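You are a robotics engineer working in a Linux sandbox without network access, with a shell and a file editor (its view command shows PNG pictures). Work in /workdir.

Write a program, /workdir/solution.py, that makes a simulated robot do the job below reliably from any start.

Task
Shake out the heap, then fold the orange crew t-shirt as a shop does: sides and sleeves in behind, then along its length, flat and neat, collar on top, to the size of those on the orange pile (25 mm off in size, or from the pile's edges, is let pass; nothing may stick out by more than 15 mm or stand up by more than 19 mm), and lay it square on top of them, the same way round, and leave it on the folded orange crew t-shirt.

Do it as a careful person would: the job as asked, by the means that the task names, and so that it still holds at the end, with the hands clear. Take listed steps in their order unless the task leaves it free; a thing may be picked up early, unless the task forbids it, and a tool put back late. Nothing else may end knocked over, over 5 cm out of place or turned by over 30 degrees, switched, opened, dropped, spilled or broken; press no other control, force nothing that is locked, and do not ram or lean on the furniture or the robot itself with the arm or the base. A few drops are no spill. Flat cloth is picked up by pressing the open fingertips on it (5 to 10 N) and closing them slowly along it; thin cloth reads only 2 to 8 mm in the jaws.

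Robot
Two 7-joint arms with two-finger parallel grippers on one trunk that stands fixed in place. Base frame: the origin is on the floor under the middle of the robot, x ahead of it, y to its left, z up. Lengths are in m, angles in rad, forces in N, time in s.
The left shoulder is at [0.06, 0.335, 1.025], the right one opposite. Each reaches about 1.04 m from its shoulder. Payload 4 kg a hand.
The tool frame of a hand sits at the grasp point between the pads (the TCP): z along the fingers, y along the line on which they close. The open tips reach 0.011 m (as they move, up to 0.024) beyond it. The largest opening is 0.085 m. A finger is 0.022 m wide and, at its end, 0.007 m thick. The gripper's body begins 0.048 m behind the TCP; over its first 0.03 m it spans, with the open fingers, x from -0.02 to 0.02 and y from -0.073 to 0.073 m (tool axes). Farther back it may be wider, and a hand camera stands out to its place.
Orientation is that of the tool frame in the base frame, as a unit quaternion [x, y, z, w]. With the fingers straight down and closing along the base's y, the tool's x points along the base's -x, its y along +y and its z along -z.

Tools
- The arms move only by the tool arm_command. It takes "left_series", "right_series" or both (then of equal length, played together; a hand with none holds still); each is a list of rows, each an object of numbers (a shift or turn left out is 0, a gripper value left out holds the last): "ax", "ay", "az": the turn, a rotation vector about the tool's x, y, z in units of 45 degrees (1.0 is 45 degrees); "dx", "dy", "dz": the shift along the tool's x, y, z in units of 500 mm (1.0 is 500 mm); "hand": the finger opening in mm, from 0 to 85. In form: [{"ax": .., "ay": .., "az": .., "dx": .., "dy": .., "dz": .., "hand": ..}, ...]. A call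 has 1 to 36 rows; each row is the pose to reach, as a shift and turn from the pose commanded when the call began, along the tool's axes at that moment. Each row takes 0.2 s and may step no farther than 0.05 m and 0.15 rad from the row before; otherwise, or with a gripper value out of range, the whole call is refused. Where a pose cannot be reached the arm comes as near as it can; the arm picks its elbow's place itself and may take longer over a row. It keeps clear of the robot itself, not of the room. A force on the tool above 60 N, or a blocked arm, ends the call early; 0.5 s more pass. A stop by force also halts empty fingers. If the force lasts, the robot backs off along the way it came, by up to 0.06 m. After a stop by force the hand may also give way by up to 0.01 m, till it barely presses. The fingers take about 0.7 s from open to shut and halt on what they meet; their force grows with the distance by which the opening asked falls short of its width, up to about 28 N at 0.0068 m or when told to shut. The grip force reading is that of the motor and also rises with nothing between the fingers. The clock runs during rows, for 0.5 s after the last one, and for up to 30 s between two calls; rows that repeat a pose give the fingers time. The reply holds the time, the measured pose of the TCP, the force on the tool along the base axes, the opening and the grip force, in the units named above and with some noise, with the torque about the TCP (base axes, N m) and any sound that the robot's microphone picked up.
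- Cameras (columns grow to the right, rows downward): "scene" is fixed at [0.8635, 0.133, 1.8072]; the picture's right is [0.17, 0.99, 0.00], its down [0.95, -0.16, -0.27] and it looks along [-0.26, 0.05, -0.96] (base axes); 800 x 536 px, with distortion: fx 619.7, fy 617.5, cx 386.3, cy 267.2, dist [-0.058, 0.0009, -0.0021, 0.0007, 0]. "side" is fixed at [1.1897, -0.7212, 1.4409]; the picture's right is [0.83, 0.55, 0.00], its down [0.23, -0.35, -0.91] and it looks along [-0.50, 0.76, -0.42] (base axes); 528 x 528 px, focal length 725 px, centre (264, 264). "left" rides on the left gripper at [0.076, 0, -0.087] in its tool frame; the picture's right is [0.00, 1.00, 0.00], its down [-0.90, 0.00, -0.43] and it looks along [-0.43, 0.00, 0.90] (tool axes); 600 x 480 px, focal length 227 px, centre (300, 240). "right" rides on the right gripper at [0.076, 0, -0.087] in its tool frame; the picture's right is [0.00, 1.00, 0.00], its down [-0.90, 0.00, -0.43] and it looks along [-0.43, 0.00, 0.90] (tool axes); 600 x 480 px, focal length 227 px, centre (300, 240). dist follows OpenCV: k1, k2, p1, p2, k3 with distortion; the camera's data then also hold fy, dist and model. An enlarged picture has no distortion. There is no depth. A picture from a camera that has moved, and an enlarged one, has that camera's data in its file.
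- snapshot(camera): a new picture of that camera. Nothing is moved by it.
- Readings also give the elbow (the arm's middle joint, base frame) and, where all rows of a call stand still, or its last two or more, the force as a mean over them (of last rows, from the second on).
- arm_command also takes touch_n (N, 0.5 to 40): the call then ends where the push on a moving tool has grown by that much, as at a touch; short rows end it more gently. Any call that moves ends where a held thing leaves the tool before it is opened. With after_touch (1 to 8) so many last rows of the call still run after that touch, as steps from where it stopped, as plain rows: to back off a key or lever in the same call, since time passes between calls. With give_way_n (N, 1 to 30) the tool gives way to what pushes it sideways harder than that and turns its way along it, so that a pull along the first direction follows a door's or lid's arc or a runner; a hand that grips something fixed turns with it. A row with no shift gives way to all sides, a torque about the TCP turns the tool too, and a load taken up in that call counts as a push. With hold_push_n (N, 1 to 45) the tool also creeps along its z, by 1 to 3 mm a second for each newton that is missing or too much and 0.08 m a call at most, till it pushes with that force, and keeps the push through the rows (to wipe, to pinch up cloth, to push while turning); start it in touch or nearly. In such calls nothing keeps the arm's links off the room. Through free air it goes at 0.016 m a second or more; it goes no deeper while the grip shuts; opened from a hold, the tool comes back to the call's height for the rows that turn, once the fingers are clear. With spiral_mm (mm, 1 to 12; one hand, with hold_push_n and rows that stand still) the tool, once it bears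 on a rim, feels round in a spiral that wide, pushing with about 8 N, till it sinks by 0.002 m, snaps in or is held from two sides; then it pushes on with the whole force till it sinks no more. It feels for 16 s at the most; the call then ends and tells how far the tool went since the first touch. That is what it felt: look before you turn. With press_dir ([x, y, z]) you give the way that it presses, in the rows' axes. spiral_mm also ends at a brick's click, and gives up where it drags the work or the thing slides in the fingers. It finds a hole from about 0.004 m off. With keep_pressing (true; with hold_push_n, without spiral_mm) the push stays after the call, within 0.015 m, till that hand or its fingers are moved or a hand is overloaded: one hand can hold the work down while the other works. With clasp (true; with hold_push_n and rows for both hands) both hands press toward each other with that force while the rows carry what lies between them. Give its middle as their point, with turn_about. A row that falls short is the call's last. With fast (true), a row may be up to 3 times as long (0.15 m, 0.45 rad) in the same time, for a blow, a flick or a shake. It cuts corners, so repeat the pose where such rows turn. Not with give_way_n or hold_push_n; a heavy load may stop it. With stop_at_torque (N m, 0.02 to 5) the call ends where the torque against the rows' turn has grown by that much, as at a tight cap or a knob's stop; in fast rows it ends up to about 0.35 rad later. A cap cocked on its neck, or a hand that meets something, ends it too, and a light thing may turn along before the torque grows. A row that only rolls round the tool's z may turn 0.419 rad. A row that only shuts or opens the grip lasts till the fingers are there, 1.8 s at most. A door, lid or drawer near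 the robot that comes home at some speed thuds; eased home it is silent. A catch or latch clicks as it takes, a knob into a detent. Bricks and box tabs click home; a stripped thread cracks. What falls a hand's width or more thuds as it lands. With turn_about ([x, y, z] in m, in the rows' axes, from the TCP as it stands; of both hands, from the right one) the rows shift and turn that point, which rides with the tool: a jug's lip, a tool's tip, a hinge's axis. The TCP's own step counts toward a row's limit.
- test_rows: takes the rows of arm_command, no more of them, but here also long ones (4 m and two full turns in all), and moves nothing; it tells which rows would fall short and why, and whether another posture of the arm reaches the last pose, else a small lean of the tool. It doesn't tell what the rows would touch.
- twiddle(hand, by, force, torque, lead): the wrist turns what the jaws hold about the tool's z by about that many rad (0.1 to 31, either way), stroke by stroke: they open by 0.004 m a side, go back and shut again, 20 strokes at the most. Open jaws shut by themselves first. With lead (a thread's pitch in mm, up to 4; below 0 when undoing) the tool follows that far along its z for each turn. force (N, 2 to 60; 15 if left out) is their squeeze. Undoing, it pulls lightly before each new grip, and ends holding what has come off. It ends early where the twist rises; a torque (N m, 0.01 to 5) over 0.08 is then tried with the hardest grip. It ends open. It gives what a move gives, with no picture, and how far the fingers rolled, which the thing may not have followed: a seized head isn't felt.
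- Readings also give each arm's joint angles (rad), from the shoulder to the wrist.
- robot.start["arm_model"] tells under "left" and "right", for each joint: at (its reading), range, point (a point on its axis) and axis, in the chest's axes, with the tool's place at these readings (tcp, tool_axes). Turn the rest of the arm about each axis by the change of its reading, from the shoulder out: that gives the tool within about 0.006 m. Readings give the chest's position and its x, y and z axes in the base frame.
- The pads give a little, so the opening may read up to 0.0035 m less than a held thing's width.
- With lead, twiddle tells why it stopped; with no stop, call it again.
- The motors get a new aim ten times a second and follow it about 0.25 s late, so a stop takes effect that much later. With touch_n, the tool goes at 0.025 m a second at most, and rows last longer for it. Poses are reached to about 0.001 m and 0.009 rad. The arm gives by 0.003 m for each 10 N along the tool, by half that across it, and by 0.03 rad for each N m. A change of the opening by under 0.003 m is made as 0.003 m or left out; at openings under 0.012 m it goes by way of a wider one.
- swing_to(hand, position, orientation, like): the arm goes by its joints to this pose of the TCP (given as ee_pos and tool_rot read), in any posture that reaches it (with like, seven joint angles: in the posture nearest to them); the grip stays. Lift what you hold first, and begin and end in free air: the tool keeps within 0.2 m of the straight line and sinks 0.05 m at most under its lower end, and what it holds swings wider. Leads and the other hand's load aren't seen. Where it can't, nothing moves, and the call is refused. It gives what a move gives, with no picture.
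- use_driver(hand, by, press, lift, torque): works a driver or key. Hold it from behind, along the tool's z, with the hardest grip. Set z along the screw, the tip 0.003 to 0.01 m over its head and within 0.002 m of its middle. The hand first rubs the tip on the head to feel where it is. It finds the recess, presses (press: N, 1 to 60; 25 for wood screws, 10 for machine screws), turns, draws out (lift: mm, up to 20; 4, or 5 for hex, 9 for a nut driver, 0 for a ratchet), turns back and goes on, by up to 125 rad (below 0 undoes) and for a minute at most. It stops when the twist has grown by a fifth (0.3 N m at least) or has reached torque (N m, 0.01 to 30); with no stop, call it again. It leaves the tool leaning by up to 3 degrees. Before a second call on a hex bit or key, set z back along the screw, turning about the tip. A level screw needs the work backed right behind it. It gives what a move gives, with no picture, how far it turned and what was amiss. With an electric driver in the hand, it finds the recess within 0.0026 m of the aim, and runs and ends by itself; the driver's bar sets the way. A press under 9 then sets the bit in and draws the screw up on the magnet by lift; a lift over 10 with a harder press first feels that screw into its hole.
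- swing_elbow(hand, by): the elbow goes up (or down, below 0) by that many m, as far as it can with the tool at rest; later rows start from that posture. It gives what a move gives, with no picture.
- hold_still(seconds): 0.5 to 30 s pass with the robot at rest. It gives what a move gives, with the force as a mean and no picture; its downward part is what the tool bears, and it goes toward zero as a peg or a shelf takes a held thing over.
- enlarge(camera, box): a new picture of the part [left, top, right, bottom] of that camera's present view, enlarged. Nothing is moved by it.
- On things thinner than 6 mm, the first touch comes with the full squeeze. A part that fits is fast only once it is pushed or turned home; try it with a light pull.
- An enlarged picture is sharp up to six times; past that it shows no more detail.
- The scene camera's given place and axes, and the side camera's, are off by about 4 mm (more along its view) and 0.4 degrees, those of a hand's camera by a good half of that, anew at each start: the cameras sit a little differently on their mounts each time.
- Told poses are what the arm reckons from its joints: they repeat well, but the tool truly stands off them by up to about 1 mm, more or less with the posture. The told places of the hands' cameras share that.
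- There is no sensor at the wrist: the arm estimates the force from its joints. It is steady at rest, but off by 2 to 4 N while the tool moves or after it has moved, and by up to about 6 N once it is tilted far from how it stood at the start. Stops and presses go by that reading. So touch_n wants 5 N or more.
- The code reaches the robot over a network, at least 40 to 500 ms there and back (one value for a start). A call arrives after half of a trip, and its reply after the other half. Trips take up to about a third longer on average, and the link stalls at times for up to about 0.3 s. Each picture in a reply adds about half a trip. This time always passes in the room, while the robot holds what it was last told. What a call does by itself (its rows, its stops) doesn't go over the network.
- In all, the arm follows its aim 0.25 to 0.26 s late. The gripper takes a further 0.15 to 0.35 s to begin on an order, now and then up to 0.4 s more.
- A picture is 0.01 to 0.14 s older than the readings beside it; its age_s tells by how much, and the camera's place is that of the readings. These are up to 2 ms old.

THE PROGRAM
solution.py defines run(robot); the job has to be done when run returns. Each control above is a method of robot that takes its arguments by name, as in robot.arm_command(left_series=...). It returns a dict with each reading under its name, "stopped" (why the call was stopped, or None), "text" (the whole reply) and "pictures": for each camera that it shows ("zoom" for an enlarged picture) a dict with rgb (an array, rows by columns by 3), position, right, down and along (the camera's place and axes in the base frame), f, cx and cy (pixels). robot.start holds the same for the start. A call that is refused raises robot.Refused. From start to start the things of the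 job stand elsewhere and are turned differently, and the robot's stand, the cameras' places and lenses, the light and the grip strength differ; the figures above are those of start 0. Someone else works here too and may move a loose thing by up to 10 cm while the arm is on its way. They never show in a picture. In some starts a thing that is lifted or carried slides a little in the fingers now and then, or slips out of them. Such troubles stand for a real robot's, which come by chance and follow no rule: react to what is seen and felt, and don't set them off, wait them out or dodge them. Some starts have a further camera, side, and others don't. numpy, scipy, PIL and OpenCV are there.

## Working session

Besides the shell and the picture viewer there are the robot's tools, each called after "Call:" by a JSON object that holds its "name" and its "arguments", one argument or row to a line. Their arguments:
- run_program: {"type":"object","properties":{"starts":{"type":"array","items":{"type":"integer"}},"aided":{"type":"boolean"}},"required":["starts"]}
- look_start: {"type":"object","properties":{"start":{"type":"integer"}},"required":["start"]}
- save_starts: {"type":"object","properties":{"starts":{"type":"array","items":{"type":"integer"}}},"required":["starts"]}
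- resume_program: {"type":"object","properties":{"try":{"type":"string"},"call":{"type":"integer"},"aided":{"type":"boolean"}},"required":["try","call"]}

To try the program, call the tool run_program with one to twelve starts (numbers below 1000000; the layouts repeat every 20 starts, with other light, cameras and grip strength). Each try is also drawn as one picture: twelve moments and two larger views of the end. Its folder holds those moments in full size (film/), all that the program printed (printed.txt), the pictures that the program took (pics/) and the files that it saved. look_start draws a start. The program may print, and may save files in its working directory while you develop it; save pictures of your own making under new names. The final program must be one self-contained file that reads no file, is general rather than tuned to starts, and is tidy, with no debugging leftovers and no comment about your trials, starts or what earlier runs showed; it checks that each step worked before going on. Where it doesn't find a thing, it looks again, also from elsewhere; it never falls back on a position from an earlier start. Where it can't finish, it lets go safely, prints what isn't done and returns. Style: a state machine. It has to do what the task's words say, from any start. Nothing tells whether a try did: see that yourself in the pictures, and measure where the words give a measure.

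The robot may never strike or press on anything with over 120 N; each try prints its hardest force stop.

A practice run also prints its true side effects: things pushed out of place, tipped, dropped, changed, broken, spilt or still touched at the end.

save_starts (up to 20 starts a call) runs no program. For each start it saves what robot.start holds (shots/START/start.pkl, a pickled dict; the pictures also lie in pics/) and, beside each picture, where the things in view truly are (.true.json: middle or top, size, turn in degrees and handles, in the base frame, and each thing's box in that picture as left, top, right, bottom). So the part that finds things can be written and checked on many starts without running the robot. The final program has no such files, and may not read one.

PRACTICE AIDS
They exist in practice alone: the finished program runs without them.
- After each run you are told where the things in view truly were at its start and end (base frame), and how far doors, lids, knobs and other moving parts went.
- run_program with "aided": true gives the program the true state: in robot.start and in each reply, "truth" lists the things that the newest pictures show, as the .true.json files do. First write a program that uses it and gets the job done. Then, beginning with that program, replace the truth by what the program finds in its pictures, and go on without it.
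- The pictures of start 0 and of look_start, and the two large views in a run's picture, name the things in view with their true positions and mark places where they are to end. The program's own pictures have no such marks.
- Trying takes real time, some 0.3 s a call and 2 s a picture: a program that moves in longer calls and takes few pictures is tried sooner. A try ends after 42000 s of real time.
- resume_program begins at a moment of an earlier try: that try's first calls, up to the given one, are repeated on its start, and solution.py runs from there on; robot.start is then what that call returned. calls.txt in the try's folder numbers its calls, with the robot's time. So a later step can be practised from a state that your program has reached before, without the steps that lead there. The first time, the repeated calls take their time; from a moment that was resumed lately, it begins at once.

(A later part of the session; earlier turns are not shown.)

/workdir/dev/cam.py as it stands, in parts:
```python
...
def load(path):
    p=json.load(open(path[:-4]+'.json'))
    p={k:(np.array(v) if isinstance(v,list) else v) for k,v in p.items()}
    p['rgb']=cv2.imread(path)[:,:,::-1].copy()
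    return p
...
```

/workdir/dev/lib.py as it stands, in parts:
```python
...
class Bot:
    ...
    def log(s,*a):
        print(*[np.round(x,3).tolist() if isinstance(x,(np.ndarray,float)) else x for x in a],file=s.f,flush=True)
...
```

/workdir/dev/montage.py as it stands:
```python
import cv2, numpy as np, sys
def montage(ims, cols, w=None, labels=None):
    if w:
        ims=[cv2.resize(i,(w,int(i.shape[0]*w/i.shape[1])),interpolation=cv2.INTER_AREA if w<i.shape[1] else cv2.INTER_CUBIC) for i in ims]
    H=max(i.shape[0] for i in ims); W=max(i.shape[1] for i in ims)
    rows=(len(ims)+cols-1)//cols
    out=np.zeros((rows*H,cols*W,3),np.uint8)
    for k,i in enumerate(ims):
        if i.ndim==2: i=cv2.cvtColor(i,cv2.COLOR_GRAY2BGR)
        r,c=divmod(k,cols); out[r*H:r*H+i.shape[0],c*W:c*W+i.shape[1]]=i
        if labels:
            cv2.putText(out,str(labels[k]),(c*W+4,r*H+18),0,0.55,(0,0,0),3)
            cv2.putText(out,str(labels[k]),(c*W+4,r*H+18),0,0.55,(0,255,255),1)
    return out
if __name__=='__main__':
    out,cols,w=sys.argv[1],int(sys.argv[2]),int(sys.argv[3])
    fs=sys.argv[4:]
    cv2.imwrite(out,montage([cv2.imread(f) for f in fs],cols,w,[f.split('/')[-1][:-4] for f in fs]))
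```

```bash
cd /workdir; cat > dev/lg.sh <<'E'
#!/bin/bash
# compact log view
grep -v -e '  snap' -e '  zoom' "$1/log.txt" | sed -e 's/, /,/g' -e 's/\b0\./\./g' -e 's/hand out of reach,approached as far as the arm can//' -e 's/(1 is at the shoulder)//' -e 's/; the commanded pose.*//' | cut -c1-${2:-190}
E
chmod +x dev/lg.sh; dev/lg.sh runs/004_start1 | grep -v '   K' ; echo; dev/lg.sh runs/004_start6 | head -42
```

```text
#0 start t .0 wall 0 L [.478,.407,.998] 85.2 .0 [.0,.0,.0] R [.376,-.018,1.095] 85.2 .0 [.0,.0,.0]
top table V 30 7 1
#1 look[12] t 2.4 wall 8 L [.462,.337,1.109] 85.2 .0 [1.2,-.5,-.6] R [.425,-.192,1.165] 85.2 .1 [-2.1,.9,-.4]
     ! left : row 4 (row 4: joint 6,7 at its end ; short by .029 m and .192 rad)
     ! right joints allow a turn about the tool's z of: [5.061,-1.222]
#5 park[8] t 3.6 wall 17 L [.462,.339,1.108] 85.2 .0 [2.3,.2,-.2] R [.454,-.17,1.138] 85.2 .0 [-1.5,1.6,-.7]
     ! left : row 1 (row 1: joint 6,7 at its end ; short by .011 m and .279 rad)
     ! right joints allow a turn about the tool's z of: [5.236,-1.571]
#6 heap[13] t 9.9 wall 471 L [.462,.338,1.108] 85.2 .1 [.5,.9,-.4] R [.655,-.003,.812] 7.2 23.1 [-1.5,1.2,.9]
     ! right joints allow a turn about the tool's z of: [4.712,-1.745]
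#7 lift[9] t 13.0 wall 715 L [.462,.338,1.108] 85.2 .1 [.1,1.8,.2] R [.549,.03,1.5] 6.7 22.5 [-1.0,2.3,-.4]
     ! right joints allow a turn about the tool's z of: [2.967,-3.142]
#8 shake[11] t 21.9 wall 1251 L [.462,.338,1.108] 85.2 .1 [-.5,.3,.2] R [.55,.03,1.5] 6.7 22.1 [-1.8,1.2,-1.1]
     ! right joints allow a turn about the tool's z of: [2.967,-3.142]
lowest 3 L .376
#9 line[22] t 23.0 wall 1309 L [.462,.338,1.108] 85.2 .2 [-.5,.2,.1] R [.549,.029,1.455] 6.7 22.1 [-1.0,.5,-.7]
     ! left : row 1 (row 1: joint 6,7 at its end ; short by .02 m and .279 rad)
     ! right joints allow a turn about the tool's z of: [3.142,-3.142]
#13 tip over[9] t 24.6 wall 1396 L [.462,.338,1.106] 30.0 .0 [.1,.7,.2] R [.55,.029,1.454] 6.7 22.4 [-1.9,1.7,-.1]
     ! left : row 1 (row 1: joint 6,7 at its end ; short by .071 m and .279 rad)
#14 tip pinch[8] t 27.0 wall 1519 L [.462,.338,1.092] .0 25.8 [-.2,-.1,.9] R [.55,.029,1.454] 6.7 22.1 [-2.0,1.7,-.1]
#16 up2[10] t 28.1 wall 1581 L [.461,.338,1.109] .0 25.2 [.5,-1.2,-1.3] R [.55,-.004,1.455] 6.7 22.2 [-1.2,2.1,-.8]
     ! left : row 1 (row 1: joint 6,7 at its end ; short by .016 m and .0 rad)
     ! right joints allow a turn about the tool's z of: [2.967,-3.142]
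#18 drop[16] t 30.8 wall 1723 L [.461,.337,1.11] .0 25.6 [.7,-.3,-.6] R [.541,-.087,1.404] 84.7 .1 [-.8,.5,.3]
     ! left : row 4 (row 4: joint 6,7 at its end ; short by .082 m and .0 rad)
     ! right joints allow a turn about the tool's z of: [3.142,-3.665]
#19 shake[11] t 34.8 wall 1757 L [.461,.337,1.111] .0 26.2 [1.4,.8,-.5] R [.541,-.086,1.404] 84.7 .1 [-1.2,1.0,1.7]
lowest 0 L .37
#20 line[14] t 36.1 wall 1765 L [.46,.338,1.114] .0 26.2 [1.7,-.4,-.8] R [.492,.026,1.302] 84.7 .0 [-1.0,1.9,-.8]
     ! left : row 2 (row 2: joint 6,7 at its end ; short by .006 m and .0 rad)
     ! right joints allow a turn about the tool's z of: [2.793,-3.665]
#24 tip over[8] t 39.3 wall 1842 L [.46,.338,1.115] .0 25.7 [1.1,-.5,-.5] R [.63,-.025,.758] 31.2 3.5 [-4.4,-.5,18.5]
     ! right joints allow a turn about the tool's z of: [3.491,-3.316]
#25 tip pinch[8] t 42.4 wall 2093 L [.46,.338,1.114] .0 25.8 [1.2,-.4,-.5] R [.629,-.025,.762] 3.1 32.3 [-2.4,2.2,7.1]
     ! right joints allow a turn about the tool's z of: [3.491,-3.316]
#27 both[13] t 44.2 wall 2177 L [.468,.367,1.105] .0 25.4 [.0,.4,.2] R [.631,-.071,.916] 3.1 31.8 [-1.0,1.4,-.3]
     ! left : row 4 (row 4: joint 6,7 at its end ; short by .044 m and .175 rad)
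     ! right joints allow a turn about the tool's z of: [3.665,-3.316]
#32 shake[11] t 46.0 wall 2274 L [.471,.366,.927] .0 25.4 [1.6,-.4,-1.4] R [.637,-.068,.756] 3.1 31.9 [-2.2,-.1,7.3]
     ! right joints allow a turn about the tool's z of: [3.665,-3.665]
     ! stops so far: 1,the hardest at 148 N
     ! stopped in row 3 (right hand): the force on the tool passed its limit at 148 N (the readings are from after the stop)
#33 lay[29] t 47.3 wall 2342 L [.47,.315,.977] .0 25.8 [.3,1.1,-.3] R [.611,-.127,.843] 3.1 31.3 [-1.3,2.3,-1.7]
     ! left : row 2 (row 2: joint 6,7 at its end ; short by .025 m and .087 rad)
     ! right joints allow a turn about the tool's z of: [3.84,-3.84]
     ! stops so far: 1,the hardest at 148 N
#36 let go[5] t 49.8 wall 2418 L [.458,.316,1.003] 49.9 .0 [.3,-.8,-.9] R [.596,-.127,.878] 49.7 .1 [-1.0,1.3,-.6]
     ! left : row 4 (row 4: joint 6,7 at its end ; short by .01 m and .0 rad)
     ! right joints allow a turn about the tool's z of: [3.84,-3.84]
     ! stops so far: 1,the hardest at 148 N
#37 look[7] t 51.1 wall 2441 L [.457,.316,1.003] 85.2 .1 [.5,-.5,-.4] R [.591,-.138,.94] 85.2 .0 [-.3,.9,-1.2]
     ! left : row 1 (row 1: joint 6,7 at its end ; short by .053 m and .279 rad)
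     ! right joints allow a turn about the tool's z of: [3.84,-3.84]
     ! stops so far: 1,the hardest at 148 N
hem corners not to be had

#0 start t .0 wall 0 L [.546,.421,1.0] 85.3 .1 [.0,.0,.0] R [.375,-.034,1.101] 85.3 .0 [.0,.0,.0]
     K [[.549,.012,.749],[.652,.047,.741],[.558,-.082,.748],[.569,.089,.741],[.75,-.01,.744]] .12 .871
corner table v 30 9 0
#1 look[12] t 2.0 wall 7 L [.496,.348,1.102] 85.3 .1 [.4,1.0,-.1] R [.425,-.198,1.167] 85.3 .1 [.2,.0,.4]
     ! left : row 4 (row 4: joint 6,7 at its end ; short by .04 m and .244 rad)
     ! right joints allow a turn about the tool's z of: [5.061,-1.222]
     K [[.549,.012,.749],[.652,.047,.741],[.558,-.082,.748],[.569,.089,.741],[.75,-.01,.744]] .12 .871
#5 park[8] t 5.0 wall 22 L [.496,.349,1.102] 85.3 .0 [-.1,.3,.2] R [.452,-.17,1.14] 85.3 .0 [-1.1,.1,.1]
     ! left : row 1 (row 1: joint 6,7 at its end ; short by .009 m and .279 rad)
     ! right joints allow a turn about the tool's z of: [5.236,-1.571]
     K [[.549,.012,.749],[.652,.047,.741],[.558,-.082,.748],[.569,.089,.741],[.75,-.01,.744]] .12 .871
#6 corner over[9] t 8.0 wall 75 L [.496,.349,1.102] 85.3 .0 [-.3,.6,-.6] R [.568,-.071,.744] 30.4 .1 [-.9,.8,1.6]
     ! right joints allow a turn about the tool's z of: [3.84,-3.665]
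     K [[.549,.012,.749],[.652,.047,.741],[.556,-.083,.741],[.569,.089,.741],[.75,-.01,.744]] .12 .871
#7 corner pinch[8] t 16.3 wall 719 L [.496,.349,1.102] 85.3 .1 [-.3,.7,-.5] R [.569,-.07,.743] 4.0 5.7 [-1.3,.3,9.9]
     ! right joints allow a turn about the tool's z of: [3.84,-3.665]
     K [[.549,.012,.749],[.652,.047,.741],[.551,-.073,.741],[.569,.089,.741],[.75,-.01,.744]] .11 .871
#8 lift[12] t 19.9 wall 953 L [.496,.349,1.102] 85.3 .1 [-1.3,.0,.2] R [.553,.029,1.694] 1.9 26.4 [-5.4,1.3,3.4]
     ! right joints allow a turn about the tool's z of: [3.142,-3.142]
     K [[.47,.088,.967],[.61,.02,1.196],[.554,.033,1.679],[.621,.0,1.04],[.482,.02,1.361]] .08 1.717
#9 shake[11] t 28.0 wall 1312 L [.496,.349,1.102] 85.3 .1 [-.8,-.6,.7] R [.553,.029,1.694] 1.9 27.2 [-6.2,.9,2.4]
     ! right joints allow a turn about the tool's z of: [2.967,-3.142]
     K [[.491,.077,.964],[.604,-.006,1.196],[.557,.034,1.678],[.636,-.018,1.039],[.487,.024,1.359]] .07 1.716
lowest 0 L .73
#10 line[18] t 29.2 wall 1366 L [.495,.349,1.102] 85.3 .0 [-1.8,1.4,-.9] R [.553,.029,1.669] 1.9 26.7 [-6.9,2.3,4.0]
     ! left : row 1 (row 1: joint 6,7 at its end ; short by .02 m and .279 rad)
     ! right joints allow a turn about the tool's z of: [3.142,-3.142]
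     K [[.492,.077,.937],[.605,-.006,1.17],[.557,.034,1.654],[.636,-.017,1.013],[.488,.023,1.333]] .07 1.692
#14 tip over[9] t 33.1 wall 1526 L [.495,.348,1.099] 30.4 .1 [-.7,.8,-.3] R [.554,.029,1.669] 1.9 27.1 [-7.0,2.2,3.9]
     ! left : row 1 (row 1: joint 6,7 at its end ; short by .06 m and .297 rad)
     K [[.491,.076,.939],[.604,-.007,1.171],[.557,.034,1.653],[.636,-.017,1.014],[.487,.023,1.333]] .07 1.691
#15 tip pinch[8] t 36.3 wall 1668 L [.495,.348,1.073] .0 21.9 [.3,-.5,.3] R [.554,.029,1.669] 1.9 27.2 [-7.1,2.1,3.9]
     K [[.491,.076,.939],[.604,-.007,1.171],[.557,.034,1.653],[.636,-.017,1.014],[.487,.023,1.333]] .07 1.691
#17 up2[10] t 38.3 wall 1749 L [.493,.349,1.106] .0 22.0 [.2,.6,-.4] R [.553,-.037,1.668] 1.9 26.9 [-8.0,-.6,3.0]
     ! left : row 2 (row 2: joint 6,7 at its end ; short by .035 m and .0 rad)
     ! right joints allow a turn about the tool's z of: [3.142,-2.967]
     K [[.49,.043,.94],[.607,-.07,1.171],[.557,-.033,1.653],[.634,-.074,1.013],[.482,-.076,1.336]] .08 1.692
#19 drop[17] t 42.2 wall 1913 L [.493,.348,1.107] .0 22.1 [.9,.0,-.1] R [.546,-.104,1.594] 85.3 .0 [-6.5,.5,4.0]
     ! left : row 4 (row 4: joint 6,7 at its end ; short by .07 m and .0 rad)
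     ! right joints allow a turn about the tool's z of: [3.665,-3.665]
     K [[.494,-.026,.741],[.59,-.102,.741],[.491,-.119,.812],[.65,-.086,.741],[.483,-.112,.758]] .1 .89
#20 shake[11] t 46.3 wall 1936 L [.493,.347,1.107] .0 21.3 [-.9,.3,-1.5] R [.546,-.104,1.595] 85.3 .1 [-6.0,1.0,2.8]
```

```bash
cd /workdir; python3 -c "
import pickle
for s in range(20):
    d=pickle.load(open(f'shots/{s}/start.pkl','rb')); print(s,d['left_joint angles'],d['right_joint angles'])
" | sed 's/, /,/g' | head -20; for s in 9 12 15; do echo == $s; dev/lg.sh runs/004_start$s | grep -v '  !' | grep -A1 -E '#[6789] ' | sed 's/L \[[^R]*R/R/'; done; for s in 0 2 4 7 8 11 13; do echo == $s; dev/lg.sh runs/004_start$s | grep -v '  !' | grep -E '#[678] ' | sed 's/L \[[^R]*R/R/'; done; ls runs/004_start9/pics | grep png | tr '\n' ' '
```

```text
0 [0.007,0.597,0.757,1.248,-0.4,1.447,-2.429] [0.656,0.297,-0.119,1.503,0.035,1.342,2.365]
1 [0.442,0.375,0.892,1.599,-0.3,1.309,-2.649] [0.771,0.314,-0.007,1.246,0.002,1.581,2.363]
2 [0.419,0.094,0.749,1.581,-0.065,1.494,-2.808] [0.773,0.305,0.007,1.306,-0.003,1.531,2.374]
3 [-0.932,0.695,-1.712,1.587,0.691,1.649,2.382] [0.831,0.372,0.007,1.264,-0.002,1.504,2.32]
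4 [0.124,0.4,0.641,1.47,-0.239,1.353,-2.611] [0.188,0.609,-0.525,1.162,0.293,1.442,2.47]
5 [0.532,0.469,0.972,1.368,-0.384,1.501,-2.728] [0.414,0.414,-0.293,1.138,0.115,1.607,2.463]
6 [0.363,0.579,0.97,1.351,-0.473,1.45,-2.559] [0.747,0.283,-0.005,1.271,0.002,1.587,2.388]
7 [0.574,0.367,1.23,1.396,-0.346,1.616,-2.529] [0.805,0.328,0.024,1.332,-0.007,1.48,2.361]
8 [0.56,0.271,1.093,1.452,-0.241,1.564,-2.623] [0.71,0.241,-0.009,1.321,0.002,1.58,2.423]
9 [0.442,0.284,1.094,1.51,-0.253,1.501,-2.487] [0.602,0.286,-0.185,1.485,0.056,1.374,2.353]
10 [0.524,0.382,1.031,1.48,-0.326,1.464,-2.632] [0.785,0.333,-0.009,1.356,0.003,1.45,2.351]
11 [0.136,0.122,0.501,1.482,-0.058,1.55,-2.78] [0.777,0.314,0.003,1.354,-0.002,1.473,2.368]
12 [0.75,0.367,1.454,1.478,-0.365,1.613,-2.463] [0.74,0.279,-0.009,1.333,0.0,1.529,2.391]
13 [0.328,0.309,0.714,1.442,-0.201,1.464,-2.759] [0.777,0.353,-0.009,1.506,0.003,1.283,2.354]
14 [-0.932,0.513,-1.494,1.543,0.511,1.557,2.583] [0.335,0.396,-0.372,1.183,0.14,1.587,2.459]
15 [0.215,0.333,0.641,1.347,-0.195,1.524,-2.735] [0.784,0.353,-0.012,1.445,0.003,1.342,2.346]
16 [0.03,0.517,0.77,1.349,-0.354,1.415,-2.414] [0.78,0.312,0.007,1.325,-0.002,1.504,2.368]
17 [1.073,0.344,1.541,1.525,-0.347,1.604,-2.686] [0.644,0.281,-0.129,1.443,0.037,1.419,2.368]
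18 [-0.553,0.264,-0.81,1.457,0.192,1.501,2.889] [0.349,0.393,-0.347,1.22,0.131,1.55,2.466]
19 [0.508,0.265,1.148,1.539,-0.243,1.491,-2.494] [0.798,0.361,-0.002,1.45,0.0,1.328,2.344]
== 9
#6 corner over[8] t 7.7 wall 67 R [.568,-.072,.744] 45.1 .0 [-.2,-.7,.2]
     K [[.549,.012,.749],[.652,.047,.741],[.554,-.086,.745],[.569,.089,.741],[.75,-.009,.744]] .12 .871
#7 corner pinch[9] t 11.9 wall 408 R [.569,-.072,.743] 3.5 25.1 [.5,-1.0,6.5]
     K [[.549,.012,.749],[.652,.047,.741],[.554,-.081,.753],[.569,.089,.741],[.75,-.009,.744]] .11 .871
#8 lift[12] t 15.3 wall 642 R [.553,.033,1.695] 3.5 24.4 [-.9,-3.7,-3.1]
     K [[.474,.074,.952],[.605,.032,1.18],[.545,.027,1.678],[.633,.025,1.025],[.493,.0,1.347]] .08 1.713
#9 shake[11] t 30.9 wall 1343 R [.554,.033,1.695] 3.5 25.2 [-2.5,-4.4,-2.7]
     K [[.487,.059,.949],[.611,.002,1.182],[.546,.027,1.678],[.646,.025,1.024],[.503,-.003,1.345]] .07 1.713
== 12
#6 corner over[9] t 6.2 wall 59 R [.733,.089,.748] 60.5 .0 [.8,.7,-.3]
     K [[.751,.007,.749],[.648,-.027,.741],[.744,.104,.749],[.731,-.07,.741],[.55,.029,.744]] .12 .871
#7 corner pinch[11] t 15.7 wall 812 R [.734,.094,.746] 6.9 8.3 [-1.6,2.2,7.1]
     K [[.751,.007,.749],[.648,-.027,.741],[.749,.108,.746],[.731,-.07,.741],[.55,.029,.744]] .11 .871
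#8 lift[12] t 18.9 wall 1027 R [.554,.036,1.692] 3.2 43.1 [2.3,2.3,-4.0]
     K [[.435,-.055,.931],[.502,.088,1.155],[.556,.043,1.712],[.632,.02,1.034],[.584,-.076,1.388]] .12 1.712
#9 shake[11] t 34.8 wall 1721 R [.554,.037,1.692] 3.2 42.8 [2.6,.4,-5.2]
     K [[.476,.012,.915],[.573,.078,1.151],[.555,.043,1.712],[.582,-.006,1.03],[.492,-.027,1.382]] .07 1.712
== 15
#6 corner over[8] t 8.8 wall 72 R [.733,.093,.751] 19.6 .2 [3.3,1.1,3.8]
     K [[.751,.007,.749],[.648,-.027,.741],[.743,.102,.748],[.731,-.07,.741],[.55,.029,.744]] .12 .871
#7 corner pinch[7] t 16.3 wall 634 R [.733,.093,.745] 2.0 3.0 [-.3,2.3,8.1]
     K [[.751,.007,.749],[.648,-.027,.741],[.742,.104,.744],[.731,-.07,.741],[.55,.029,.744]] .12 .871
#8 lift[12] t 19.7 wall 855 R [.548,.03,1.693] .9 .1 [.3,-.8,6.3]
     K [[.752,.008,.749],[.648,-.026,.741],[.746,.086,.743],[.733,-.069,.741],[.549,.031,.744]] .12 .854
#9 shake[11] t 27.8 wall 923 R [.549,.031,1.693] .9 .1 [-.8,1.1,6.5]
     K [[.752,.008,.749],[.648,-.026,.741],[.746,.086,.743],[.733,-.069,.741],[.549,.031,.744]] .12 .854
== 0
#6 heap[13] t 10.2 wall 389 R [.644,.026,.812] 8.8 26.9 [-1.2,.5,1.4]
#7 lift[9] t 13.2 wall 676 R [.549,.031,1.499] 7.6 27.0 [-.9,4.7,-1.8]
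#8 shake[11] t 21.0 wall 1239 R [.548,.031,1.499] 7.6 26.5 [.6,3.4,-2.2]
== 2
#6 heap[13] t 12.1 wall 429 R [.643,.025,.811] 10.6 26.0 [.8,-.1,.6]
#7 lift[9] t 15.1 wall 708 R [.549,.03,1.499] 9.5 21.9 [2.8,.4,.8]
#8 shake[11] t 22.7 wall 1233 R [.55,.028,1.499] 9.5 22.2 [1.3,.6,.8]
== 4
#6 heap[13] t 14.5 wall 744 R [.657,-.004,.814] 6.8 22.0 [-1.1,-.7,-.3]
#7 lift[9] t 17.5 wall 969 R [.553,.026,1.499] 6.5 21.2 [1.0,1.1,-3.0]
#8 shake[11] t 20.7 wall 1166 R [.554,.027,1.5] 6.5 20.8 [1.1,-1.0,-2.6]
== 7
#6 heap[13] t 12.2 wall 705 R [.643,.025,.812] 9.1 41.4 [.2,-.7,1.4]
#7 lift[9] t 15.3 wall 959 R [.551,.029,1.5] 8.0 40.3 [-1.3,2.5,-.7]
#8 shake[11] t 18.3 wall 1188 R [.552,.028,1.499] 8.0 40.7 [-.9,2.4,.2]
== 8
#6 heap[14] t 11.0 wall 440 R [.645,.025,.811] 10.0 29.3 [.1,-.1,-.2]
#7 lift[9] t 14.9 wall 810 R [.549,.03,1.499] 8.4 25.4 [-2.6,-1.4,-.6]
#8 line[22] t 20.4 wall 1203 R [.548,.03,1.46] 8.4 25.6 [-2.5,.3,.5]
== 11
#6 heap[13] t 11.4 wall 392 R [.644,.023,.81] 11.2 27.9 [.4,.9,1.6]
#7 lift[9] t 15.0 wall 735 R [.549,.031,1.498] 9.6 25.2 [-.7,-1.8,.6]
#8 lower[6] t 16.0 wall 819 R [.548,.031,1.459] 9.6 25.6 [-.7,-2.0,-.4]
== 13
#6 heap[13] t 17.1 wall 824 R [.643,.025,.81] 10.9 31.3 [.1,-.3,.8]
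#7 lift[9] t 20.6 wall 1104 R [.549,.031,1.5] 9.5 26.7 [.5,2.7,-1.8]
#8 shake[11] t 29.8 wall 1698 R [.549,.031,1.499] 9.5 26.1 [1.1,1.1,-1.2]
000_left.png 000_right.png 000_scene.png 000_side.png 002_left.png 003_right.png 004_scene.png 013_left.png 014_scene.png 015_side.png 017_left.png 019_left.png 021_scene.png 026_right.png 027_scene.png 028_side.png 030_right.png 033_right.png 035_scene.png 036_side.png 037_left.png 038_right.png 041_left.png 042_right.png 046_left.png 047_right.png 048_scene.png 049_side.png 
```

```bash
cd /workdir; python3 dev/montage.py view/a.png 4 450 runs/004_start9/pics/0*_{scene,side}.png runs/003_start3/pics/*_{left,right,zoom}.png 2>&1 | tail -1; ls runs/003_start3/pics
```

```text
000_left.json
000_left.png
000_right.json
000_right.png
000_scene.json
000_scene.png
000_side.json
000_side.png
003_left.json
003_left.png
004_right.json
004_right.png
005_scene.json
005_scene.png
006_zoom.json
006_zoom.png
```

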